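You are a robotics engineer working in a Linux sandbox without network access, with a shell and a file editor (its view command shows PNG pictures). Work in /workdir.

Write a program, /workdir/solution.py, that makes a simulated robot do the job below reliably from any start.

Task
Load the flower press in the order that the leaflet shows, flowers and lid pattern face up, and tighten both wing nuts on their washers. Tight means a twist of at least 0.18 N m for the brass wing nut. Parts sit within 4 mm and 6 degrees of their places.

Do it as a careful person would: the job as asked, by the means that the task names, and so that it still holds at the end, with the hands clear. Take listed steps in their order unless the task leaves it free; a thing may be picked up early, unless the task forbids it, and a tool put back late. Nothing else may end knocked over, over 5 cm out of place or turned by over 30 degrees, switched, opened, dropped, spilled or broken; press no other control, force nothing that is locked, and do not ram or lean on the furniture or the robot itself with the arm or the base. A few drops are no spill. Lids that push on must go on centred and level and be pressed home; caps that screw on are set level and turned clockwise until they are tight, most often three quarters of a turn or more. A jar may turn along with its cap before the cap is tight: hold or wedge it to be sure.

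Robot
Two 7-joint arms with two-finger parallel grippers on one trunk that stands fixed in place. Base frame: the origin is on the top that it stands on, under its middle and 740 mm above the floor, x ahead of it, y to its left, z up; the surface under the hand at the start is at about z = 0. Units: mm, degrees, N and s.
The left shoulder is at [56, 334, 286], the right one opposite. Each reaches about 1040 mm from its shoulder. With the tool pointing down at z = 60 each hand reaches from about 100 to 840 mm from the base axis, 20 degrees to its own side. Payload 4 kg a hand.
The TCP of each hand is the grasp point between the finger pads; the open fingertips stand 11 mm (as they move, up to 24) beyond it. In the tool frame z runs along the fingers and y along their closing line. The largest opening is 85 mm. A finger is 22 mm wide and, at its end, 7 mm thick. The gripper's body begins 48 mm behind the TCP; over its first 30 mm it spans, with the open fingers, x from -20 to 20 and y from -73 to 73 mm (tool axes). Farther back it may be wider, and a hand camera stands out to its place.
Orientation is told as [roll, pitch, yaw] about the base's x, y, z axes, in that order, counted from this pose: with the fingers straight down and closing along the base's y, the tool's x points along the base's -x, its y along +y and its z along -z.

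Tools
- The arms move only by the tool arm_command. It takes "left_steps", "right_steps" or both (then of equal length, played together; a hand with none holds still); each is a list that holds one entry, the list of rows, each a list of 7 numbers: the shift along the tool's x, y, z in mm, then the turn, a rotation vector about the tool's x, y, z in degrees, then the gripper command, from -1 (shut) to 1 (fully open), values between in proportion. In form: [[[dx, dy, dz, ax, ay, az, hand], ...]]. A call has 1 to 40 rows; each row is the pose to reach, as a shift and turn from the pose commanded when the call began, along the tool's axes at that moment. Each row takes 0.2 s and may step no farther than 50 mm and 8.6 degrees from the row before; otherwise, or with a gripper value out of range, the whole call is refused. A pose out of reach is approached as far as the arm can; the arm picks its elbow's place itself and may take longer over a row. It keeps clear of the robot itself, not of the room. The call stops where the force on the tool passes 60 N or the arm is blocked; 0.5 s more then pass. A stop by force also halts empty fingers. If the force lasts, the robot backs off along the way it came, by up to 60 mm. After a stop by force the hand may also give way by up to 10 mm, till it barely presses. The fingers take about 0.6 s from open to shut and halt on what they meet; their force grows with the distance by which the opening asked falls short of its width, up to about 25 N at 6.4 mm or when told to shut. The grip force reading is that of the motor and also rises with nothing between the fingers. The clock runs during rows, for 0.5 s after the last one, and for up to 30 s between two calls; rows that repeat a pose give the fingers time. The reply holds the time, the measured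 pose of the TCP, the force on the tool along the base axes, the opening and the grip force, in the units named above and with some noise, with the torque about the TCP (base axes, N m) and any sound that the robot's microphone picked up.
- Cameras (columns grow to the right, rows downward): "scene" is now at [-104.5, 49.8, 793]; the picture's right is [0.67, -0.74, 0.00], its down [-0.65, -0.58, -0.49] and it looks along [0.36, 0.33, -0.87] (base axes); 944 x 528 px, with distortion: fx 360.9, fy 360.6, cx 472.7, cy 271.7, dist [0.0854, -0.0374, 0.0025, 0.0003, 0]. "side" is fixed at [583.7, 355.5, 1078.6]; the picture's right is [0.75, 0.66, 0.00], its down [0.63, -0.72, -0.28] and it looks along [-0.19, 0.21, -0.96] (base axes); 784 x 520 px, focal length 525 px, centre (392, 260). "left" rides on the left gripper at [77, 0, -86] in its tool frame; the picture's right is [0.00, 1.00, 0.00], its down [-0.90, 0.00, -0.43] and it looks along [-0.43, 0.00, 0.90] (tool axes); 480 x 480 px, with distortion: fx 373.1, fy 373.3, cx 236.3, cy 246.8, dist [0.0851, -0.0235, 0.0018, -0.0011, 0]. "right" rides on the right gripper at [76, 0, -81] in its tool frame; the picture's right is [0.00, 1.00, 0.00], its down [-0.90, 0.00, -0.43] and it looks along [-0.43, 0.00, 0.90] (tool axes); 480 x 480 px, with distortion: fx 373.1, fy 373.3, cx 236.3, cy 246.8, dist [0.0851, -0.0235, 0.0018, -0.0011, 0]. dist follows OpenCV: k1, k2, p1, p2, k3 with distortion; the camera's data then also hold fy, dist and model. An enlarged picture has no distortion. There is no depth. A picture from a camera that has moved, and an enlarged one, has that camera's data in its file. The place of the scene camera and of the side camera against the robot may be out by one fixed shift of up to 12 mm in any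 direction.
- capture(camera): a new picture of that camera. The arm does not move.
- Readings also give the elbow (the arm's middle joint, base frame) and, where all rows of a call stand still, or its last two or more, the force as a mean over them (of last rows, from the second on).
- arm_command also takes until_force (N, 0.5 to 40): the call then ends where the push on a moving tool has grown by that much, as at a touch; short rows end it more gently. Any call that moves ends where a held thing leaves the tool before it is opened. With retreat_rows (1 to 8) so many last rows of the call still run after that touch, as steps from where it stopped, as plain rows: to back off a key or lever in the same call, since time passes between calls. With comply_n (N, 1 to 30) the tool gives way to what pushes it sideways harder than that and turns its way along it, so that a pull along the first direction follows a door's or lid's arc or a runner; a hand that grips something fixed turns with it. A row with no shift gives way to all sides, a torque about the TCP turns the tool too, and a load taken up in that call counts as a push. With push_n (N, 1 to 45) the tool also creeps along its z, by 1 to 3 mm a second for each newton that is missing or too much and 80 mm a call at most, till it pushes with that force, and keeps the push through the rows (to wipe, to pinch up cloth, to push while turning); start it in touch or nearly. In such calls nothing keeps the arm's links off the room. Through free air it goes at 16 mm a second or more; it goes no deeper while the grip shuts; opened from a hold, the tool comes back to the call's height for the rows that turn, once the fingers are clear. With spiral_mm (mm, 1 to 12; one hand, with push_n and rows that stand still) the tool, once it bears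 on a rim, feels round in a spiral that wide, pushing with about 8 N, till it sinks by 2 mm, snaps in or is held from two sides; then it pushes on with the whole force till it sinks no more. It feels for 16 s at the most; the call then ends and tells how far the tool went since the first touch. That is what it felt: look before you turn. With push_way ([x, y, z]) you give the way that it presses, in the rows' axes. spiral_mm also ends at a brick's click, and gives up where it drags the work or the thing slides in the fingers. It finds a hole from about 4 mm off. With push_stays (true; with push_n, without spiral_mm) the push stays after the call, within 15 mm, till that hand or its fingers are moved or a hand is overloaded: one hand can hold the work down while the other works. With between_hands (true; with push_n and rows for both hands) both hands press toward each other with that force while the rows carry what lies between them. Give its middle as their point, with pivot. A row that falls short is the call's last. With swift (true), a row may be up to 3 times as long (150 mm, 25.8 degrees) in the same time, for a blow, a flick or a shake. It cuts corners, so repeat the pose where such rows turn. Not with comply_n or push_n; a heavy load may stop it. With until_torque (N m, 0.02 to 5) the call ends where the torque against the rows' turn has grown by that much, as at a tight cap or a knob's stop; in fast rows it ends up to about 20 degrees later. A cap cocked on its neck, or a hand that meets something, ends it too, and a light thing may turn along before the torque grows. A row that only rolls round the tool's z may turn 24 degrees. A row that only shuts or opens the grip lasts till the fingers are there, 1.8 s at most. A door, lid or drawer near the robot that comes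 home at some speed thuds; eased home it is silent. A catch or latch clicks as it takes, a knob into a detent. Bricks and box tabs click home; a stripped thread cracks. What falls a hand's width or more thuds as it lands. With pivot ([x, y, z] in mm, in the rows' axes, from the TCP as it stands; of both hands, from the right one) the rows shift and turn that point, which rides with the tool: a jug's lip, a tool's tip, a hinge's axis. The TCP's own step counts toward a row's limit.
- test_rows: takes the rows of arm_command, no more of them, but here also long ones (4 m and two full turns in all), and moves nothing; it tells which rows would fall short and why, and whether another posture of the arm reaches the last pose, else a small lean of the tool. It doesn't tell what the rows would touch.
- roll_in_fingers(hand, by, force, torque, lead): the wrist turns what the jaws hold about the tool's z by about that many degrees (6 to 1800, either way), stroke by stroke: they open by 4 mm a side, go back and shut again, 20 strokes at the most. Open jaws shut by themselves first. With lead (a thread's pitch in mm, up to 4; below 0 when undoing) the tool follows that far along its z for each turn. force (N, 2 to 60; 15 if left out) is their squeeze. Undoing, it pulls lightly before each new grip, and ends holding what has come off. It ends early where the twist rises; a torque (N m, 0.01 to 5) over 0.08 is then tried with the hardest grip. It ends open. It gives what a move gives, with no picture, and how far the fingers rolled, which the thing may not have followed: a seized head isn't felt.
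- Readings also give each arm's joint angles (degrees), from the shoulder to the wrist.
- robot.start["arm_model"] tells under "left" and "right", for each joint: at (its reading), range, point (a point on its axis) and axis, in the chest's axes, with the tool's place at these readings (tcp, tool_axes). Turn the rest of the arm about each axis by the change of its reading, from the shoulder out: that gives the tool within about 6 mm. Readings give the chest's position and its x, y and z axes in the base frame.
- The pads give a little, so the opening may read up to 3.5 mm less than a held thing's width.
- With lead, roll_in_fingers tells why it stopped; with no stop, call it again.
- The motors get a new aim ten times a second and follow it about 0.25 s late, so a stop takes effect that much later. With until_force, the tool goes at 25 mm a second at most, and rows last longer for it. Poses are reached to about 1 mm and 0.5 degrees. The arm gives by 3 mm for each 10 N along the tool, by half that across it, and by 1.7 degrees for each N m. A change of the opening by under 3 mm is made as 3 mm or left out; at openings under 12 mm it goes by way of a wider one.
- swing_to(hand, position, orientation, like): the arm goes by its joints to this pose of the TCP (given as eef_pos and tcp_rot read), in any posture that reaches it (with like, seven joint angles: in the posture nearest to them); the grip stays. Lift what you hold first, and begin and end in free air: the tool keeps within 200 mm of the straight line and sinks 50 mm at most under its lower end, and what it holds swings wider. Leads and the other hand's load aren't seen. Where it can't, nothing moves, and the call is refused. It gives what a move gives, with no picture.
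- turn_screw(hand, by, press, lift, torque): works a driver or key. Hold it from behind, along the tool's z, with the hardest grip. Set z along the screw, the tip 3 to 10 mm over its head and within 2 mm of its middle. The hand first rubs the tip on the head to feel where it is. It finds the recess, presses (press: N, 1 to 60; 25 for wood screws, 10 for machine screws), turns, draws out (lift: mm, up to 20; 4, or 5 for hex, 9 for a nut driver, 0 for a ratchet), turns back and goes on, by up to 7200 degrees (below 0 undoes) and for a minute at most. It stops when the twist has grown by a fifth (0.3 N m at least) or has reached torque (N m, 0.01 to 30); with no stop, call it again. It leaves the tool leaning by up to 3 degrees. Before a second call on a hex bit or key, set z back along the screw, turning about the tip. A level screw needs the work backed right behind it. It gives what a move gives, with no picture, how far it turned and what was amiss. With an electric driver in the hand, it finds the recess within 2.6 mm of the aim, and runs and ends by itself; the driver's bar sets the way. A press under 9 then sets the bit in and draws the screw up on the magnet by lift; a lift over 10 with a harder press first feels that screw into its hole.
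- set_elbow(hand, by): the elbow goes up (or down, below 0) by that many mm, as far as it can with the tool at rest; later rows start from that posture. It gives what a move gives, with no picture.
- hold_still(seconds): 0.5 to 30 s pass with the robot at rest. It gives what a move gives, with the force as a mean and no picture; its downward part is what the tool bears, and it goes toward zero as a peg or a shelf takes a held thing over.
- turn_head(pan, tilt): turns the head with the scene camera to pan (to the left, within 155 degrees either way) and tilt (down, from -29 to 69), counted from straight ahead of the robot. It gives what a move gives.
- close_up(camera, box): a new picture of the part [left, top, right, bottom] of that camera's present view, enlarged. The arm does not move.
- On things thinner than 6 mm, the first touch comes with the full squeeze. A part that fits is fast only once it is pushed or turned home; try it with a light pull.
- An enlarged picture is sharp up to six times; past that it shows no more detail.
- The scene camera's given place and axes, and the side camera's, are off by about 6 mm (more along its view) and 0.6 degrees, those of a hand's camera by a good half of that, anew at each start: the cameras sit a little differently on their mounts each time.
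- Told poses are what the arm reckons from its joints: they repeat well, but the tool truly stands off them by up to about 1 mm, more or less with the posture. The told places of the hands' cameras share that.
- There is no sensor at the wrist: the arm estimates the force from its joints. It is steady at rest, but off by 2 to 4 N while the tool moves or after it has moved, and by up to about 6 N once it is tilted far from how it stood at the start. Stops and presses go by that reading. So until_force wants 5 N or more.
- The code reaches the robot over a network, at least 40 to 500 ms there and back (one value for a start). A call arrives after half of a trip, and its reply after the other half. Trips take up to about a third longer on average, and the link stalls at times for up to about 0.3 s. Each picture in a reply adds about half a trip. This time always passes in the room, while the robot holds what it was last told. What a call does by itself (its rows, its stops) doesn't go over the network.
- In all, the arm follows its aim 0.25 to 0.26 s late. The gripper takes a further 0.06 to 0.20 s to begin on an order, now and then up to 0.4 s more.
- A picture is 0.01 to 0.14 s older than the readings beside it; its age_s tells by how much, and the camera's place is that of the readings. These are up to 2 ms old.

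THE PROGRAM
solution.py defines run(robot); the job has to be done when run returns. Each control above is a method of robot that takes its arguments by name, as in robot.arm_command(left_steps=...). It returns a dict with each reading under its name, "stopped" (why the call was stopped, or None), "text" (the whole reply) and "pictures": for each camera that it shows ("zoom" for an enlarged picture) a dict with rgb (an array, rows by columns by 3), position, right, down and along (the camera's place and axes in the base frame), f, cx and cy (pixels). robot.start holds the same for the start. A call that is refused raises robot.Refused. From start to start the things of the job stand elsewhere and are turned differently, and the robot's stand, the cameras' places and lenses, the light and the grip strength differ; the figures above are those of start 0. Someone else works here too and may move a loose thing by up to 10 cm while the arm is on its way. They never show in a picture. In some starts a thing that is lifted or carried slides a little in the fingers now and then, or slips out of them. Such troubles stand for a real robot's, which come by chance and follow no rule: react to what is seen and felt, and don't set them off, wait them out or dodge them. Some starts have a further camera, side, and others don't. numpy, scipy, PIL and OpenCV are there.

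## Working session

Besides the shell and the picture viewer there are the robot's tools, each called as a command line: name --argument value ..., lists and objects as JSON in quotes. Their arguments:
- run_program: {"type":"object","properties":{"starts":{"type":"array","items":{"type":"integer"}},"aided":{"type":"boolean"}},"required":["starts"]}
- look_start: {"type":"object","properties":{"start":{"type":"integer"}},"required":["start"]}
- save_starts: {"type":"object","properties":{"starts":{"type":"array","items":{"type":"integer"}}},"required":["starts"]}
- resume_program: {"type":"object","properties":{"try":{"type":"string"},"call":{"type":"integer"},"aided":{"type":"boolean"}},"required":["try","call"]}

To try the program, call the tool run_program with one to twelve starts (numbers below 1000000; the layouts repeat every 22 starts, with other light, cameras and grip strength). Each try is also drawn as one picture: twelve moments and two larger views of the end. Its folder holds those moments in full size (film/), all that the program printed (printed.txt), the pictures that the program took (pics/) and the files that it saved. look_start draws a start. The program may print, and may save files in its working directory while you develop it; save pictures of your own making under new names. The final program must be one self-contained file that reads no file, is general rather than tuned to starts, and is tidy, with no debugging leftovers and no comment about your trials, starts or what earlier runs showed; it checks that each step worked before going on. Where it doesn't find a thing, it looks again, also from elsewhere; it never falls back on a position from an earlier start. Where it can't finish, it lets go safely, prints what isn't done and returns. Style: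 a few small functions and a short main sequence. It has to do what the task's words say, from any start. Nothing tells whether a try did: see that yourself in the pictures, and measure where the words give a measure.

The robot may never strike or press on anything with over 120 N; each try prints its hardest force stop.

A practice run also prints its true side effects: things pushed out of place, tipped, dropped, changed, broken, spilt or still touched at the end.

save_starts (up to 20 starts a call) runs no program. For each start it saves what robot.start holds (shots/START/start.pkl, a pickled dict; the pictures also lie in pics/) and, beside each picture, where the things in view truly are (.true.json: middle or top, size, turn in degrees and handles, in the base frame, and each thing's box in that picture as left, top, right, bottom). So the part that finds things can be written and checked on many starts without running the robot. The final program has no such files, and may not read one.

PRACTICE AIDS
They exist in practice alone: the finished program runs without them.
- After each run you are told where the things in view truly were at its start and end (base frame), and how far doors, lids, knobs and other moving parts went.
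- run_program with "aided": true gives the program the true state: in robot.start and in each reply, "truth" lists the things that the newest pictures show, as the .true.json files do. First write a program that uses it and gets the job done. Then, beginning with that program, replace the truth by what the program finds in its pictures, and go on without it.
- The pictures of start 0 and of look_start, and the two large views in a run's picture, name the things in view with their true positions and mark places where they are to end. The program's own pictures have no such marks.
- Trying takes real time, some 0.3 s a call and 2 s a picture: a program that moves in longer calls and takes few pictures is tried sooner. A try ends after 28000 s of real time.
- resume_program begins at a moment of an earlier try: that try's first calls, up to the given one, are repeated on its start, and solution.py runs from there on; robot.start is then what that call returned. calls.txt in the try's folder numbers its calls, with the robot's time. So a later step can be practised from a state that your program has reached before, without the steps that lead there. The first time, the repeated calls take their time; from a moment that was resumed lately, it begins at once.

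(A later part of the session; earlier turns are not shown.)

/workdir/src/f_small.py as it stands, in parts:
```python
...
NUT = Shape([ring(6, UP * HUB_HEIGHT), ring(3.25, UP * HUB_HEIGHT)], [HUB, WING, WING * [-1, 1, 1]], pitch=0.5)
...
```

View /workdir/view/a.png

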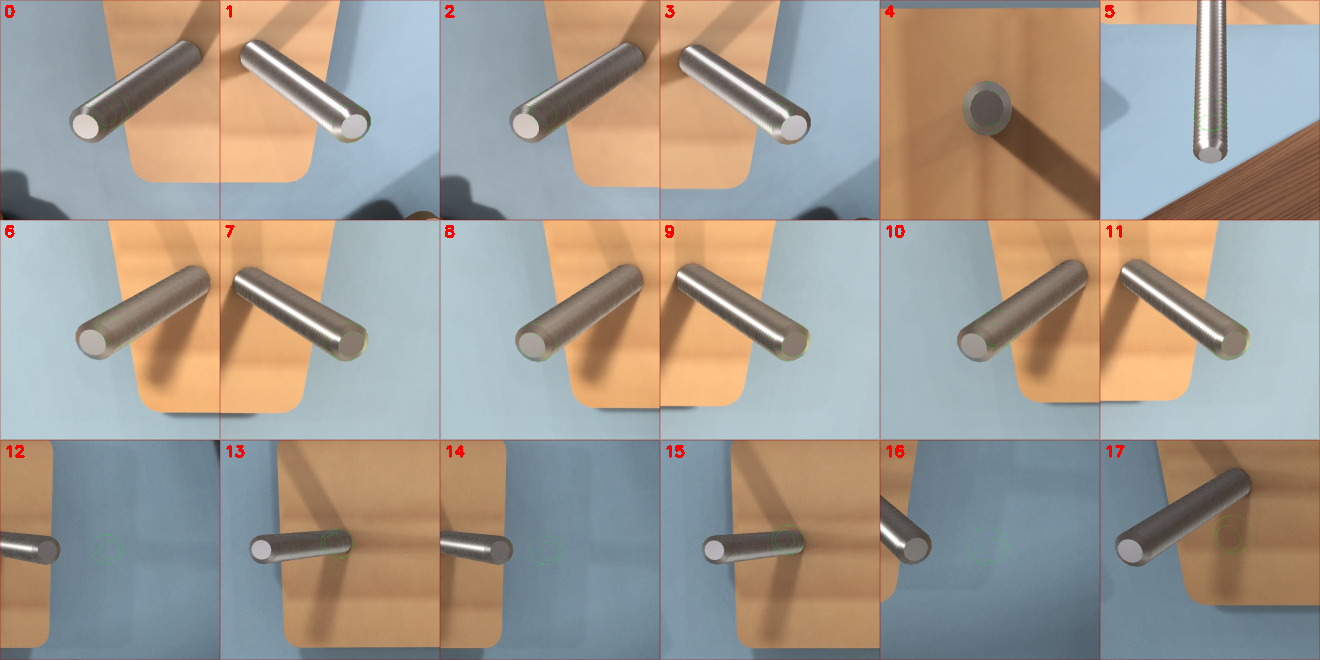

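```bash
cd /workdir; sed -n '110,140p' runs/027_start5/log.txt | sed 's/ T \[.*q \[[^]]*\]//' | cut -c1-170; echo; sed -n '198,275p' runs/027_start3/log.txt | grep -v '^top\|^bolts\|NUT ON'| sed 's/ T \[.*q \[[^]]*\]//' | cut -c1-150
```

```text
ON? card card [ 0.1  -0.01 -0.13] 0.99
DONE load layer 5 (card) 211.4
layer viola [195.52 663.16  15.79] ypr[ 1.91 -0.36 -0.  ] s0.99/1.00 viola -6 180
220s at grip [197.4 662.8  31.8] [-178.   -6.    0.] err [-0.29 -0.44 -0.15] gap 71.6 F [-0.1 -3.1  0.9]  
222s gripped [197.6 663.   32.3] [-178.    -6.    -0.1] err [-0.09 -0.24  0.35] gap 54.0 F [ 0.1 -3.2  0.6]  
held [-0.93  0.01 -0.41] ypr[ 0.01 -0.25  0.  ] 1.0 0.83 54.0 0 0
top [419.76 507.72  35.36] ypr[0.04 0.   0.  ] s0.93/0.47
bolts [419.66 507.6    0.22] ypr[-0.01  0.    0.  ] s0.00/0.00 [np.float64(0.88), np.float64(0.91)] 146.08
TROUBLE the arm met something on its way 230.4 stopped in row 10 (left hand): the held thing left the tool; the commanded pose is now the measured one
top [419.91 507.56  35.06] ypr[0.05 0.   0.  ] s0.65/1.00
bolts [419.89 507.54   0.19] ypr[-0.05  0.    0.  ] s0.00/0.00 [np.float64(0.88), np.float64(0.86)] 145.97
ON? viola viola [ 0.03 -0.01 -3.38] 0.65
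  board lid [635.42 423.14  21.84] ypr[4.2  0.21 0.13] s1.00/0.87 0.58 True
  board viola [415.34 501.42  40.36] ypr[42.92 -0.48 -0.1 ] s1.00/0.97 0.48 True
  board viola [415.34 501.42  40.35] ypr[42.92 -0.48 -0.1 ] s1.00/0.97 0.48 True
  board lid [635.42 423.14  21.86] ypr[4.2  0.22 0.14] s1.00/0.87 0.58 True
layer viola [415.56 500.77  38.81] ypr[42.92 -0.33 -0.17] s1.00/1.00 viola 0 180
250s at grip [415.9 501.1  55.1] [-137.4    0.1    0.1] err [ 0.13  0.46 -0.19] gap 72.0 F [ 0.9 -3.2 -1.6]  
251s gripped [416.  501.2  55.3] [-137.4    0.2    0.1] err [0.23 0.56 0.01] gap 54.0 F [ 0.9 -3.2 -1.5]  
held [ 0.05  0.19 -0.57] ypr[-0.14 -0.34  0.09] 1.0 0.73 54.0 0 0
top [419.89 507.89  35.28] ypr[-0.03  0.    0.  ] s0.90/0.50
bolts [419.84 507.83   0.25] ypr[-0.02  0.    0.  ] s0.00/0.00 [np.float64(0.9), np.float64(0.87)] 146.05
held [-0.02 -0.02 -0.02] ypr[-0.02 -0.02  0.06] 1.0 0.73 54.0 0 0
265s entered [420.2 507.6  74.4] [179.4  -0.3   0.2] err [ 0.02 -0.31 -0.3 ] gap 54.0 F [-0.3 -2.3 -1.3]  
held [-0.    0.02  0.08] ypr[-0.    0.08 -0.24] 0.98 0.73 54.0 0 0
through [-0.4  -0.1  57.16] ypr[-0.37  0.29 -0.29]
tip [-0.27 -0.03  0.  ] 0.85
267s down [420.1 507.6  56.4] [180.   -0.3   0.2] err [-0.36 -0.3  -0.4 ] gap 54.0 F [-0.4 -1.3 -1.8]  
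top [419.94 508.43  38.45] ypr[-0.02  0.    0.  ] s1.00/1.00
bolts [419.67 507.74  -0.05] ypr[-0.03  0.    0.  ] s0.00/0.00 [np.float64(0.92), np.float64(0.86)] 145.74
ON? viola viola [0.27 0.69 0.29] 1.0

442s gripped [406.1 377.1  31.2] [-88.4   0.1   0. ] err [-0.2 -0.2  0.7] gap 33.5 F [ 0.  -2.2  3.9]  
451s set down [417.4 475.9  83.9] [-80.2   0.4  -0.1] err [-0.32 -0.08 -0.46] gap 33.5 F [ 1.4 -0.9  0.9]  
nut [415.42 473.39  86.12] ypr[-157.32   43.98  124.16] s0.40/1.00
TROUBLE the nut is not where it was 462.6 None
nut? [417.2  479.68  58.6 ] [419.64 473.38  62.92] ypr[-160.13   -0.22  117.48] s0.98/1.00
twist 0
nut [419.44 473.8   62.5 ] ypr[-159.91    0.46  117.26] s1.00/1.00
486s at grip [415.2 484.6  76.7] [-69.9  -0.4   0. ] err [-0.57 -0.11 -0.01] gap 45.6 F [ 1.7 -0.6  0.6]  
488s gripped [415.3 484.6  77. ] [-69.9  -0.4   0. ] err [-0.47 -0.11  0.29] gap 34.1 F [ 1.5 -0.6  0.8]  
497s set down [416.5 475.9  77.3] [-80.1   0.2   0.1] err [ 0.03 -0.09  0.08] gap 34.1 F [ 2.4 -1.1  0.6]  
nut [418.66 464.86  62.65] ypr[-169.34    1.53  116.97] s1.00/1.00
514s at grip [414.4 487.7  77.5] [99.9 49.9 -0.2] err [ 0.03 -0.44 -0.24] gap 45.6 F [ 0.2  0.5 -0.4]  
516s gripped [414.4 487.9  77.6] [99.9 49.9 -0.2] err [ 0.03 -0.24 -0.14] gap 0.0 F [-1.6  0.3 -0.9]  
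TROUBLE the fingers closed on nothing 516.8 stopped in row 2 (left hand): the held thing left the tool; the commanded pose is now the measured one
nut? [427.19 461.13  58.6 ] [423.8  454.8   62.86] ypr[157.58  10.04 108.08] s0.60/1.00
nut? [427.79 461.16  58.6 ] [424.84 454.41  64.99] ypr[159.39   9.21 109.48] s0.59/1.00
nut? [339.81 626.46   7.  ] [331.92 622.27  10.65] ypr[121.69   6.79  97.34] s0.80/1.00
twist 0
nut [331.08 623.1    6.55] ypr[120.78  -0.1   95.53] s0.93/1.00
545s at grip [342.4 629.9  23.9] [-149.2    0.     0.1] err [ 0.24  0.18 -0.24] gap 43.9 F [1.9 0.1 0.9]  
546s gripped [342.4 630.   24. ] [-149.2    0.1    0.1] err [ 0.24  0.28 -0.14] gap 34.1 F [1.8 0.2 1. ]  
557s set down [417.6 476.9  78. ] [-79.9   0.    0. ] err [0.55 0.14 0.5 ] gap 34.1 F [ 0.3 -1.   2. ]  
nut [419.5  463.87  64.25] ypr[-172.35   -3.85  108.65] s0.94/1.00
574s at grip [416.2 486.7  76.9] [99.1 50.1  0. ] err [ 0.43 -0.39  0.02] gap 45.6 F [-1.   1.  -3.1]  
576s gripped [416.3 487.   76.8] [98.7 50.   0. ] err [ 0.53 -0.09 -0.08] gap 34.1 F [ 0.4  1.  -2.3]  
held [-0.51  3.99  0.35] ypr[ 0.26  0.94 -1.11] 0.9 0.78 34.1 0 0
587s set down [430.7 467.7  79.6] [158.7 -39.9   0. ] err [-0.24  0.31  0.65] gap 34.1 F [ 0.4 -2.   0.1]  
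twist 0
nut [429.02 451.65  58.48] ypr[155.1    0.3   94.98] s0.97/1.00
nut [429.17 451.86  59.31] ypr[155.1   -0.05  95.43] s0.97/1.00
612s touched [434.7 463.2  87.2] [65.2 -0.1 -0.2] err [0. 0. 0.] gap 45.6 F [ 0.7 -1.3  2.6] stopped in row 5 (left hand): the force on the tool chang
TROUBLE the fingers met something beside the part 611.6 stopped in row 5 (left hand): the force on the tool changed by as much as was asked; the comma
nut? [406.01 483.27  58.6 ] [411.79 477.53  59.54] ypr[-142.65    0.36   95.32] s0.83/1.00
twist 0
nut [411.46 477.26  59.17] ypr[-142.53    0.03   95.45] s0.94/1.00
634s at grip [404.1 487.3  76.8] [-52.7  -0.1   0. ] err [-0.41  0.45 -0.25] gap 45.2 F [ 2.6 -0.5  1.1]  
636s gripped [404.2 487.3  77.1] [-52.3  -0.1   0. ] err [-0.31  0.45  0.05] gap 34.1 F [ 1.1 -1.5  2.1]  
645s set down [417.6 475.7  79. ] [-80.1   0.2  -0.2] err [ 0.13 -0.15  0.66] gap 34.1 F [1.1 1.  4.3]  
nut [417.79 465.37  64.73] ypr[-172.52   -7.2   112.95] s0.90/1.00
662s at grip [414.1 488.   77.6] [100.5  50.3  -0.1] err [-0.02 -0.28 -0.05] gap 44.9 F [-0.7  0.3 -2.5]  
664s gripped [414.1 488.   77.7] [100.5  50.2  -0.1] err [-0.02 -0.28  0.05] gap 0.0 F [-1.1  0.6 -2.7]  
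TROUBLE the fingers closed on nothing 665.1 None
nut? [435.94 455.58  58.6 ] [432.92 452.39  58.95] ypr[143.74  -1.87  94.31] s0.99/1.00
twist 330
nut [433.09 452.46  59.73] ypr[143.85   0.75  95.61] s0.92/1.00
686s at grip [441.4 462.9  76.6] [-156.1   -0.3    0.2] err [-0.44  0.06 -0.52] gap 42.0 F [ 1.8 -2.4 -0.5]  
687s gripped [441.5 462.9  76.7] [-156.1   -0.3    0.2] err [-0.34  0.06 -0.42] gap 10.0 F [ 1.8 -2.3 -0.2]  
698s set down [417.3 476.8  77.8] [-110.    -0.2   -0.3] err [-0.34 -0.29  0.16] gap 10.0 F [ 0.3 -0.5  1.6]  
nut [410.6  458.12  59.44] ypr[-158.39    0.46   95.47] s0.96/1.00
nut [410.67 458.12  59.34] ypr[-158.48   -0.1    95.43] s0.97/1.00
719s at grip [400.8 481.5  77.1] [111.6  50.1   0. ] err [-0.76 -0.63 -0.1 ] gap 45.6 F [ 1.1 -0.8 -0.1]  
721s gripped [400.8 481.8  77.2] [111.6  50.1   0. ] err [-0.76 -0.33 -0.  ] gap 34.1 F [ 1.2 -0.8 -0.1]  
held [ 0.22 -0.09 -0.01] ypr[-0.79  0.04 -0.1 ] 0.97 0.86 34.1 0 0
732s set down [433.4 466.   81.4] [156.4 -35.1   0.4] err [-0.22  0.05 -0.47] gap 34.1 F [ 1.5 -2.4 -0.7]  
twist 0
nut [418.4  472.46  52.38] ypr[67.1  -0.22 -0.43] s0.96/1.00
```

View /workdir/runs/027_start10/film.png

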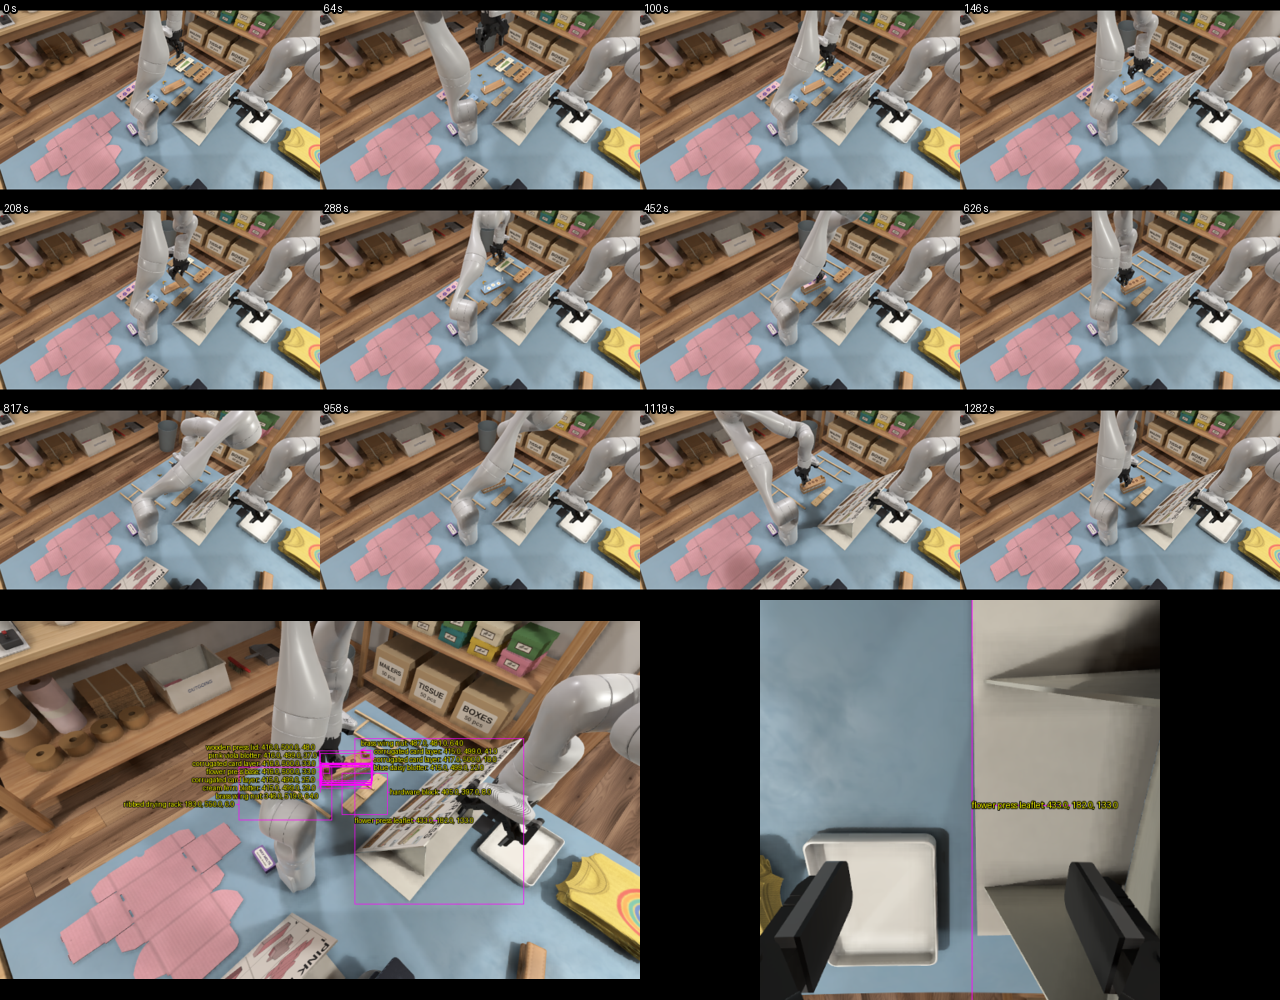

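```bash
cd /workdir; sed -n '300,350p' runs/027_start10/log.txt | grep -v '^top\|^bolts\|NUT ON'| sed 's/ T \[[^]]*\]//' | cut -c1-170; ls runs/027_start10/film; grep -c set_elbow runs/027_start10/calls.txt;  grep 'set_elbow' runs/027_start10/calls.txt | tr '\n' ';'
```

```text
  firm 40 [ 0.3 -0.5 37.9] 0.22 [ -4.49  -3.11 -21.78] 3.6 0.5
   lid -0.6 0.99 0.46
  firm 50 [-3.   0.6 40.5] 0.34 [ -4.46  -3.16 -21.94] 4.0 0.6
  firm 60 [-0.3 -1.  36.7] 0.26 [ -4.76  -3.1  -21.9 ] 4.0 0.8
   lid -1.0 1.0 0.4
  firm 70 [-1.7 -0.7 40.1] 0.53 [ -4.79  -3.2  -22.15] 4.0 1.1
  firm 80 [-0.8 -1.5 39.6] 0.44 [ -4.96  -3.27 -22.14] 4.0 1.1
DONE tighten the first wing nut 963.9
nut? [406.88 260.64   7.  ] [397.03 265.38  -5.72] ypr[47.45 -4.58 86.11] s0.61/0.92
twist 180
nut [427.45 254.21   4.64] ypr[-68.72  10.16 104.34] s0.44/1.00
TROUBLE the nut is not where it was 979.9 None
nut? [315.29 221.8    7.  ] [344.1  238.46  15.89] ypr[-56.82  -2.93  69.78] s0.33/1.00
nut? [420.33 638.55   7.  ] [417.49 633.99   8.09] ypr[142.63   0.91  95.43] s0.99/0.88
twist 0
nut [417.34 634.05   6.62] ypr[142.75  -0.03  95.27] s0.97/1.00
1006s at grip [425.4 644.   23.9] [-127.3    0.    -0.3] err [ 0.72 -0.28 -0.14] gap 44.6 F [ 1.5  0.4 -1.7] q [-35  44   9  99 -10  37  -3]  
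1008s gripped [425.3 644.1  24. ] [-127.3    0.    -0.3] err [ 0.62 -0.18 -0.04] gap 33.8 F [ 1.6  0.3 -1.6] q [-35  44   9  99 -10  37  -3]  
1018s set down [400.8 508.3  77. ] [-80.    0.1   0.3] err [ 0.21  0.36 -0.3 ] gap 33.8 F [ 0.5 -0.8  0.1] q [-12  31  21 117 -19  34 -53]  
nut [403.11 495.82  59.96] ypr[-170.13   -0.63   95.47] s0.97/1.00
1037s at grip [399.5 520.8  76.9] [100.1  50.2  -0.1] err [ 0.1  -0.12 -0.37] gap 45.7 F [0.7 0.  1.6] q [-61  54  -9  91 -28  74 150]  
1039s gripped [399.7 521.   77.1] [100.4  49.7   0.3] err [ 0.3   0.08 -0.17] gap 33.8 F [ 0.6 -0.1  1.6] q [-60  54  -9  91 -28  74 150]  
held [-0.73  0.54 -0.05] ypr[ 0.29 -0.98  0.18] 0.9 0.86 33.8 0 15
1052s set down [418.2 507.3  81.1] [-169.7  -36.1    0. ] err [ 0.1   0.02 -0.35] gap 33.8 F [ 0.   0.5 -2.8] q [-13  54  16  78  -3  85  18]  
twist 180
nut [404.04 504.01  53.5 ] ypr[-81.25   0.06  -0.5 ] s0.95/1.00
1063s at grip [403.6 502.8  80.4] [-171.2    0.    -0.3] err [-0.21 -0.94 -0.56] gap 44.3 F [ 0.9  0.  -1. ] q [-18  30  12 117 -10  34  28]  
1065s gripped [404.4 503.7  81.1] [-171.1   -0.4    0. ] err [ 0.59 -0.04  0.14] gap 33.5 F [ 0.8  0.4 -0.8] q [-18  30  12 116 -10  35  28]  
held [0.37 0.55 1.02] ypr[0.16 0.01 0.19] 0.97 0.8 33.5 0 0
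held [-0.   -0.1  -0.13] ypr[ 0.03 -0.02  0.03] 0.96 0.8 33.5 0 0
tip [ 0.87 -0.21  0.  ] 0.88
1081s lowered [345.8 517.7  88.8] [-104.6    0.1    0.2] err [ 0.29  0.15 -0.32] gap 33.5 F [ 3.   1.3 -1.3] q [-13  26  28 124 -22  34 -19]  
held [-0.03 -0.04  0.12] ypr[ 0.04  0.13 -0.48] 0.97 0.8 33.5 0 0
part [ 0.31  0.41 -3.64] 0.3
DONE set on the second wing nut 1085.0
over [344.97 517.81  61.59] ypr[-14.54   0.24  -0.34] s0.94/1.00
1107s free [345.8 517.5  96.5] [165.5   0.2  -0.1] err [ 0.83 -0.31  5.85] gap 3.2 F [-2.5 -2.5 14.8] q [-81  51 -76 122  60  61 -14]  
   lid -0.4 0.98 0.56
1119s free [345.2 517.8  96. ] [165.5   0.   -0.2] err [ 0.23 -0.01  5.85] gap 3.2 F [-3.5 -1.4 12.6] q [-81  52 -77 122  61  62 -14]  
   lid -0.1 0.98 0.56
1131s free [344.8 517.8  95.1] [165.6   0.   -0.3] err [-0.17 -0.01  5.45] gap 3.2 F [-0.9  0.1 14. ] q [-81  52 -77 122  61  62 -15]  
00_0s.png
01_64s.png
02_100s.png
03_146s.png
04_208s.png
05_288s.png
06_452s.png
07_626s.png
08_817s.png
09_958s.png
10_1119s.png
11_1282s.png
11
13 44.7 s set_elbow;41 95.9 s set_elbow;48 111.3 s set_elbow;69 137.0 s set_elbow;421 671.1 s set_elbow;445 716.5 s set_elbow;455 737.7 s set_elbow;485 785.3 s set_elbow;594 978.2 s set_elbow;623 1029.5 s set_elbow;634 1048.8 s set_elbow;
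```

```bash
cd /workdir
sed -n '240,300p' runs/027_start8/log.txt | grep -v '^top\|^bolts' | sed 's/ T \[[^]]*\]//' | cut -c1-150; grep -h '   lid' runs/027_start{3,5,6,7,10}/log.txt | awk '{printf "%s ",$2}'; grep -h 'free' runs/027_start{3,5,6,7}/log.txt | sed 's/ T \[[^]]*\]//' | cut -c1-150
```

```text
566s free [478.2 479.   91.5] [174.6   0.1  -0.2] err [1.01 0.65 4.49] gap 3.1 F [-0.2 -1.   9. ] q [-58  54 -67 103  57  64 -24]  
   lid 0.1 1.0 0.41
575s free [477.1 479.6  90.5] [174.8   0.   -0.1] err [-0.09  1.25  3.99] gap 3.1 F [-2.1 -0.4 10.1] q [-58  55 -67 103  57  64 -25]  
   lid 0.0 0.99 0.4
585s free [477.3 479.3  90.2] [174.7  -0.1  -0.1] err [0.11 0.95 4.19] gap 3.1 F [-3.6  0.1 10. ] q [-58  55 -67 103  57  64 -25]  
   lid -0.3 0.99 0.4
   lid -0.1 1.0 0.56
  firm 0 [-2.6 -3.3 20.2] -0.07 [ 0.2  -0.5  -9.72] 3.1 -0.0
  firm 0 [-5.1 -2.5 29.9] -0.1 [ -0.67  -1.6  -14.68] 3.1 0.1
  firm 0 [-3.2 -2.6 35.2] -0.09 [ -2.37  -2.43 -17.2 ] 3.1 0.1
  firm 0 [-2.4 -1.9 36.8] -0.08 [ -3.43  -3.3  -18.4 ] 3.1 0.1
  firm 0 [-0.1  0.  37.7] -0.1 [ -4.23  -3.93 -19.2 ] 3.1 0.1
  firm 10 [ 0.  -0.5 38.6] 0.12 [ -4.24  -3.93 -19.37] 3.1 0.1
  firm 20 [-0.8 -1.4 37.4] 0.03 [ -4.24  -3.98 -19.48] 3.1 0.2
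   lid 0.2 0.99 0.5
  firm 30 [-0.1 -0.5 38. ] 0.01 [ -4.32  -4.12 -19.67] 3.1 -0.0
  firm 40 [ 0.3 -0.9 36.9] 0.01 [ -4.33  -4.17 -19.82] 3.1 0.3
   lid 0.2 0.8 0.45
  firm 50 [-0.3 -0.4 36.9] -0.04 [ -4.3   -4.26 -20.06] 3.6 0.1
  firm 60 [-2.1 -0.4 39.1] 0.04 [ -4.33  -4.3  -20.29] 3.6 0.3
   lid -0.1 1.0 0.42
  firm 70 [-1.   0.3 38.1] 0.02 [ -4.54  -4.34 -20.36] 3.6 0.1
  firm 80 [-0.5 -1.1 39.1] 0.04 [ -4.64  -4.31 -20.5 ] 3.6 0.1
   lid 4.4 0.66 0.43
TROUBLE the press turns along before the nut is tight 613.6 None
NUT ON? [477.91 478.72  56.13] ypr[105.08  -0.3   -0.2 ] s0.96/1.00 [-0.23 -1.13 -2.13]
over [478.08 478.53  56.55] ypr[-75.07   0.32  -0.14] s0.96/1.00
   lid 0.1 0.99 0.5
  firm 0 [-3.3 -0.6 17.2] -0.07 [ 0.1  0.1 -9.3] 3.1 -0.1
  firm 0 [-5.1 -2.7 27.6] -0.06 [ -1.   -0.1 -15. ] 3.1 -0.2
  firm 0 [-4.8 -1.8 32.7] -0.09 [ -2.7  -1.  -18.1] 3.6 -0.2
  firm 0 [-2.6 -1.9 35.7] -0.11 [ -4.3   -1.6  -19.93] 3.6 -0.2
  firm 0 [-1.7 -1.  37.2] -0.1 [ -5.17  -2.23 -21.  ] 3.6 -0.2
  firm 10 [-0.2 -0.2 36.1] 0.07 [ -5.34  -2.33 -21.21] 3.6 0.2
  firm 20 [-2.  -0.7 38.3] 0.08 [ -5.36  -2.35 -21.5 ] 3.6 -0.0
   lid 0.3 0.99 0.3
  firm 30 [-0.2  0.7 38.2] -0.02 [ -5.56  -2.42 -21.63] 3.6 0.1
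  firm 40 [-1.6 -1.2 37.7] -0.01 [ -5.58  -2.35 -21.77] 3.6 0.2
   lid 4.8 0.71 0.32
TROUBLE the press turns along before the nut is tight 643.5 None
NUT ON? [477.75 478.28  55.61] ypr[75.35 -0.08 -0.12] s0.97/1.00 [-0.17 -1.34 -2.66]
over [478.18 478.19  56.28] ypr[-104.75    0.23   -0.11] s0.95/1.00
   lid -0.1 0.99 0.42
  firm 0 [-3.6 -0.7 18.1] 0.05 [ 0.5   0.23 -9.6 ] 3.1 0.0
  firm 0 [-5.1 -0.7 29.6] 0.04 [ -0.7    0.   -15.07] 3.6 0.0
  firm 0 [-3.9 -1.  32.7] 0.05 [ -2.4   -0.23 -17.67] 3.6 -0.1
  firm 0 [-3.  -1.3 35.9] 0.05 [ -3.7   -0.57 -19.5 ] 3.6 -0.1
  firm 0 [-2.5 -0.6 37.4] 0.05 [ -4.7   -1.   -20.52] 3.6 -0.1
  firm 10 [-1.6 -1.8 36.1] 0.18 [ -4.95  -1.06 -20.72] 3.6 0.0
  firm 20 [ 0.  -1.8 38.9] 0.04 [ -5.11  -1.24 -21.01] 3.6 -0.1
   lid 3.8 0.65 0.34
  firm 30 [ 0.1 -1.4 37.5] 0.1 [ -5.11  -1.42 -21.09] 3.1 0.2
  firm 40 [-0.4 -1.7 37.8] -0.01 [ -5.1   -1.56 -21.28] 3.1 0.0
   lid -3.7 0.91 0.29
  firm 50 [-0.7 -1.2 38.2] 0.18 [ -5.14  -1.73 -21.45] 3.1 -0.1
  firm 60 [-0.3 -0.6 37.7] 0.05 [ -5.21  -1.85 -21.58] 3.1 0.0
   lid -0.0 0.97 0.3
  firm 70 [-1.1 -0.1 38.8] 0.04 [ -5.24  -1.91 -21.75] 3.1 0.1
  firm 80 [-1.1 -1.7 37.8] 0.15 [ -5.35  -1.92 -21.84] 3.1 0.2
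0.0 -0.1 0.4 -0.2 -0.2 -0.2 -0.1 -0.3 -0.2 -0.1 -0.5 -0.0 -0.1 -4.6 0.0 0.0 -0.2 0.1 0.1 -0.1 0.1 -0.3 0.0 -0.1 0.2 -0.0 -0.0 -0.0 -0.1 -0.1 -0.1 -0.1 -0.0 0.1 0.1 -0.0 0.0 -0.0 0.0 0.0 -0.0 0.1 -0.0 -0.0 -0.0 0.0 0.1 -0.0 -0.2 -0.1 -0.3 -0.1 -0.0 -0.0 0.1 -0.1 -0.0 -0.1 0.0 0.0 -0.1 0.1 -0.0 0.0 -0.4 0.0 -0.1 -0.1 -0.1 -0.1 -0.2 -0.1 -0.1 0.3 0.8 -0.7 -0.1 0.0 -0.0 -0.1 0.3 -0.1 -0.6 -0.2 -0.0 -0.2 -0.1 -0.0 0.0 -0.1 -0.0 -0.1 -0.1 -0.5 -0.0 -0.1 -0.6 -1.0 -0.4 -0.1 -0.0 -0.1 0.0 -0.1 -0.1 -0.1 0.1 -0.1 -0.0 -0.0 -0.0 0.1 -0.0 -0.1 -0.1 0.0 -0.0 -0.1 0.1 785s free [359.8 467.3  95.9] [-175.1   -0.1   -0.2] err [0.9  0.06 5.16] gap 3.2 F [-0.8 -1.5 12.4] q [-71  46 -72 124  57  55 -40]  
796s free [357.4 467.4  95. ] [-175.    -0.3   -0.3] err [-1.5   0.16  4.76] gap 3.2 F [-3.1 -2.8 11.5] q [-71  47 -72 124  58  56 -40]  
807s free [357.8 467.6  94.6] [-175.    -0.3   -0.2] err [-1.1   0.36  4.86] gap 3.2 F [-0.7 -0.2 12.2] q [-72  48 -73 124  58  56 -41]  
817s free [359.1 466.8  93.9] [-174.9   -0.3   -0.1] err [ 0.2  -0.44  4.66] gap 3.2 F [-2.8 -2.  12.7] q [-72  48 -73 124  58  57 -41]  
828s free [358.6 466.9  93.5] [-174.8   -0.2    0. ] err [-0.3  -0.34  4.76] gap 3.2 F [-1.3 -1.6 12. ] q [-72  49 -74 124  59  58 -42]  
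838s free [358.5 467.1  92.8] [-174.9   -0.3    0. ] err [-0.4  -0.14  4.56] gap 3.2 F [-1.6 -1.9 11. ] q [-72  49 -74 124  59  58 -42]  
849s free [358.1 467.5  92.6] [-174.8   -0.5   -0.2] err [-0.8   0.26  4.86] gap 3.2 F [-2.6 -1.2 13.5] q [-72  50 -75 124  60  59 -43]  
860s free [358.3 467.2  91.8] [-175.1   -0.2   -0.3] err [-0.6  -0.04  4.56] gap 3.2 F [-0.1 -0.5 11.6] q [-72  50 -75 124  60  59 -43]  
870s free [357.3 467.5  91.2] [-174.9   -0.4   -0.3] err [-1.6   0.26  4.46] gap 3.2 F [-2.6 -2.2 10.7] q [-72  51 -76 124  61  60 -44]  
881s free [357.1 467.7  90.9] [-174.9   -0.5   -0.1] err [-1.8   0.46  4.66] gap 3.2 F [-3.5 -2.1 12.6] q [-72  51 -76 124  61  60 -44]  
892s free [358.5 467.8  90.5] [-174.8   -0.3   -0.2] err [-0.4   0.56  4.76] gap 3.2 F [-0.5 -3.4 11. ] q [-72  52 -77 124  62  61 -45]  
520s free [345.9 508.3  96.3] [-179.8    0.2    0. ] err [0.46 0.27 5.87] gap 3.1 F [-1.3 -4.3 15.5] q [-77  44 -68 123  54  53 -24]  
530s free [345.5 508.3  95.9] [-179.6    0.2   -0.3] err [0.06 0.27 5.97] gap 3.1 F [-2.2 -3.5 15.9] q [-78  45 -69 123  56  53 -25]  
540s free [345.9 508.5  95.2] [-179.6    0.3    0.1] err [0.46 0.47 5.77] gap 3.1 F [-2.8 -5.1 14.7] q [-78  45 -70 123  56  54 -25]  
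549s free [345.8 508.5  94.7] [-179.6    0.2    0. ] err [0.36 0.47 5.77] gap 3.1 F [-3.5 -3.4 15.1] q [-78  46 -70 123  56  54 -26]  
559s free [346.2 508.5  94.3] [-179.7    0.3   -0.3] err [0.76 0.47 5.87] gap 3.1 F [-3.6 -1.6 14.8] q [-78  46 -70 123  57  54 -27]  
569s free [345.8 508.6  93.8] [-179.4    0.2   -0.3] err [0.36 0.57 5.87] gap 3.1 F [-2.1 -1.9 14.7] q [-78  47 -71 123  58  55 -28]  
579s free [346.1 508.8  93.5] [-179.7    0.3    0. ] err [0.66 0.77 6.07] gap 3.1 F [-2.  -2.  15.6] q [-78  47 -72 123  58  56 -27]  
589s free [345.7 508.5  92.9] [-179.6    0.3   -0.2] err [0.26 0.47 5.97] gap 3.1 F [-2.8 -4.3 15. ] q [-78  48 -72 123  58  56 -28]  
598s free [345.4 508.6  92.2] [-179.7    0.2   -0.3] err [-0.04  0.57  5.77] gap 3.1 F [-5.4 -3.3 15.5] q [-78  48 -72 123  59  56 -29]  
608s free [345.3 508.4  91.7] [-179.7    0.3   -0.2] err [-0.14  0.37  5.77] gap 3.1 F [-4.6 -1.6 15.1] q [-78  48 -73 123  59  56 -29]  
618s free [345.3 508.6  91.5] [-179.6    0.1    0. ] err [-0.14  0.57  6.07] gap 3.1 F [-3.6 -0.9 13.8] q [-79  49 -73 123  59  57 -29]  
577s free [340.5 544.9  96.1] [-154.7    0.3   -0.2] err [0.82 0.48 5.89] gap 3.2 F [-2.9  0.8 14.7] q [-82  47 -70 120  56  56 -44]  
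588s free [340.7 544.9  95.5] [-154.6    0.1   -0.3] err [1.02 0.48 5.79] gap 3.2 F [-2.4 -0.7 15.9] q [-82  48 -70 120  57  56 -45]  
600s free [340.1 544.7  95. ] [-154.6    0.2    0. ] err [0.42 0.28 5.79] gap 3.2 F [-4.1 -0.9 16.3] q [-83  48 -71 120  57  57 -45]  
611s free [340.1 544.7  94.6] [-154.4    0.2   -0.1] err [0.42 0.28 5.89] gap 3.2 F [-3.1 -0.6 14.6] q [-83  48 -71 120  57  57 -46]  
622s free [340.4 544.5  94.4] [-154.8    0.3   -0.3] err [0.72 0.08 6.19] gap 3.2 F [-4.3 -0.3 15.4] q [-82  48 -71 120  58  57 -46]  
634s free [340.3 544.7  93.5] [-154.6    0.2   -0.2] err [0.62 0.28 5.79] gap 3.2 F [-3.6 -0.7 15.6] q [-83  49 -71 120  58  57 -46]  
645s free [340.2 544.6  93.2] [-154.9    0.4   -0.1] err [0.52 0.18 5.99] gap 3.2 F [-4.1 -1.5 15.5] q [-83  49 -72 120  58  58 -46]  
657s free [340.2 544.6  92.5] [-154.6    0.3   -0.1] err [0.52 0.18 5.79] gap 3.2 F [-3.9 -1.9 15.3] q [-83  49 -72 120  59  58 -47]  
668s free [340.2 544.7  91.9] [-154.7    0.3   -0.1] err [0.52 0.28 5.69] gap 3.2 F [-2.9 -0.6 15. ] q [-83  50 -72 120  59  58 -47]  
680s free [339.8 544.7  91.4] [-154.5    0.4   -0.1] err [0.12 0.28 5.69] gap 3.2 F [-3.  -1.  15.5] q [-83  50 -72 120  59  58 -47]  
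515s free [464.1 532.9  95.8] [125.4   0.   -0.2] err [ 0.37 -0.58  5.54] gap 3.2 F [-1.9 -3.   8.6] q [-65  56 -70 101  58  67  32]  
526s free [464.2 533.2  95.7] [125.3  -0.2  -0.2] err [ 0.47 -0.28  5.94] gap 3.2 F [-3.6 -0.9 13.1] q [-65  56 -70 101  58  67  32]  
537s free [464.2 533.   95.1] [125.1   0.2  -0.2] err [ 0.47 -0.48  5.84] gap 3.2 F [-1.1 -3.5 11.8] q [-65  57 -70 101  58  67  32]  
547s free [464.2 533.3  94.8] [125.2  -0.1   0. ] err [ 0.47 -0.18  6.04] gap 3.2 F [-2.4 -1.6 11. ] q [-65  57 -70 101  58  67  32]  
558s free [464.  533.7  93.9] [125.4  -0.1  -0.1] err [0.27 0.22 5.64] gap 3.2 F [-2.3 -1.6 11.8] q [-65  57 -69 101  58  67  32]  
569s free [463.6 533.8  93.4] [125.3  -0.1  -0.1] err [-0.13  0.32  5.64] gap 3.2 F [-3.3 -0.8 11.1] q [-65  57 -70 101  59  67  32]  
579s free [464.  533.9  92.9] [125.3  -0.2  -0.1] err [0.27 0.42 5.64] gap 3.2 F [-2.2 -1.5 10.9] q [-65  57 -70 101  59  67  31]  
589s free [463.9 533.8  92.7] [125.3  -0.3  -0.1] err [0.17 0.32 5.94] gap 3.2 F [-2.6 -1.6 11.4] q [-65  57 -70 101  59  67  31]  
600s free [463.9 534.2  92.2] [125.3  -0.2  -0.1] err [0.17 0.72 5.94] gap 3.2 F [-1.9 -0.8 12.1] q [-65  57 -70 101  59  67  31]  
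610s free [463.8 533.9  91.4] [125.1  -0.3  -0.2] err [0.07 0.42 5.64] gap 3.2 F [-2.  -0.9 12.8] q [-65  57 -70 101  59  67  31]  
```

```bash
cd /workdir; for s in 5 6 7 8 10; do echo "== $s"; sed -n '/DONE fit the second washer/,/DONE set on the first/p' runs/027_start$s/log.txt | grep '^twist\|gripped\|^nut ' | sed 's/ err.*gap/ gap/; s/ F \[.*//' | cut -c1-90 | head -5; done; grep -h 'WASHER ON\|^part' runs/027_start{3,5,6,7,8,10}/log.txt | cut -c1-40 | paste - - - - 
```

```text
== 5
twist 120
nut [347.44 451.8    6.87] ypr[59.51  0.09 95.53] s0.92/0.74
nut [347.26 451.5    6.36] ypr[59.67 -0.07 95.55] s0.95/0.82
414s gripped [356.9 452.1  24.6] [-90.1   0.1   0.1] gap 16.8
nut [408.54 505.79  59.69] ypr[-117.41    0.53   95.52] s0.95/1.00
== 6
twist 0
nut [411.77 463.2    6.5 ] ypr[-153.13    0.25   95.24] s0.95/1.00
469s gripped [406.1 474.5  23.4] [-63.1   0.    0.1] gap 33.8
nut [395.91 560.57  59.28] ypr[-160.09   -0.05   95.5 ] s0.96/1.00
498s gripped [387.6 585.   77.6] [110.1  49.7   0.1] gap 33.8
== 7
twist 0
nut [400.62 444.75   6.64] ypr[165.6   -0.02  95.62] s0.96/1.00
419s gripped [403.3 456.   23.6] [-104.3    0.     0. ] gap 34.0
nut [435.3  574.11  59.29] ypr[-149.95    0.26   95.32] s0.92/1.00
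449s gripped [422.4 595.7  77.6] [120.1  50.    0. ] gap 34.0
== 8
twist 0
nut [443.28 603.9    6.88] ypr[98.79 -0.07 95.3 ] s0.94/1.00
397s gripped [454.5 606.5  24.2] [-171.4    0.     0.1] gap 34.0
nut [421.19 475.58  60.65] ypr[-169.66   -0.24   95.74] s0.98/1.00
424s gripped [417.3 500.3  77.2] [100.8  50.    0.1] gap 34.0
== 10
twist 150
nut [397.26 577.58   6.81] ypr[12.12 -0.17 95.83] s0.99/1.00
657s gripped [399.8 564.6  24.5] [-107.8    0.1    0.1] gap 28.8
nut [430.73 481.23  59.42] ypr[-174.79    0.7    95.57] s0.92/1.00
nut [430.68 480.98  59.54] ypr[-174.99    0.02   95.51] s0.96/1.00
part [-0.17  0.41 -7.36] 0.3	WASHER ON? [0.03 0.24 0.05] 0.89	part [ 0.21  0.82 -8.15] 0.3	WASHER ON? [0.15 0.37 0.41] 0.91
part [-0.33  0.16 -3.72] 0.4	part [ 0.66  0.42 -6.77] 0.3	WASHER ON? [0.6  0.05 0.07] 0.92	part [ 0.16 -0.19 -7.12] 0.1
WASHER ON? [ 0.03 -0.68  0.09] 0.89	part [-0.37  0.14 -2.33] 0.6	part [-0.52 -0.23 -7.6 ] 0.4	WASHER ON? [-0.47 -0.45 -0.15] 0.91
part [-0.02  0.07 -7.07] 0.6	WASHER ON? [-0.1  -0.47  0.08] 0.91	part [ 0.33 -0.44 -1.65] 0.0	part [ 0.56 -0.4  -3.77] 0.3
part [-0.45 -0.04 -7.51] 0.1	WASHER ON? [ 0.33 -0.22  0.31] 0.92	part [ 0.32  0.12 -7.51] 0.0	WASHER ON? [ 0.51 -0.03 -0.03] 0.93
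part [ 0.29 -0.16 -3.58] 0.4	part [-0.04  0.01 -7.35] 0.4	WASHER ON? [ 0.27 -0.19 -0.29] 0.91	part [ 0.05 -0.07 -6.75] 0.2
WASHER ON? [ 0.06 -0.13  0.32] 0.94	part [ 0.09 -0.47 -3.67] 0.1	part [-0.11  0.03 -7.87] 0.3	WASHER ON? [-0.35  0.17  0.2 ] 0.88
part [-0.01 -0.17 -8.09] 0.5	WASHER ON? [ 0.04 -0.31  0.11] 0.9	part [ 0.01  0.63 -3.35] 0.3	part [ 0.31  0.41 -3.64] 0.3
```

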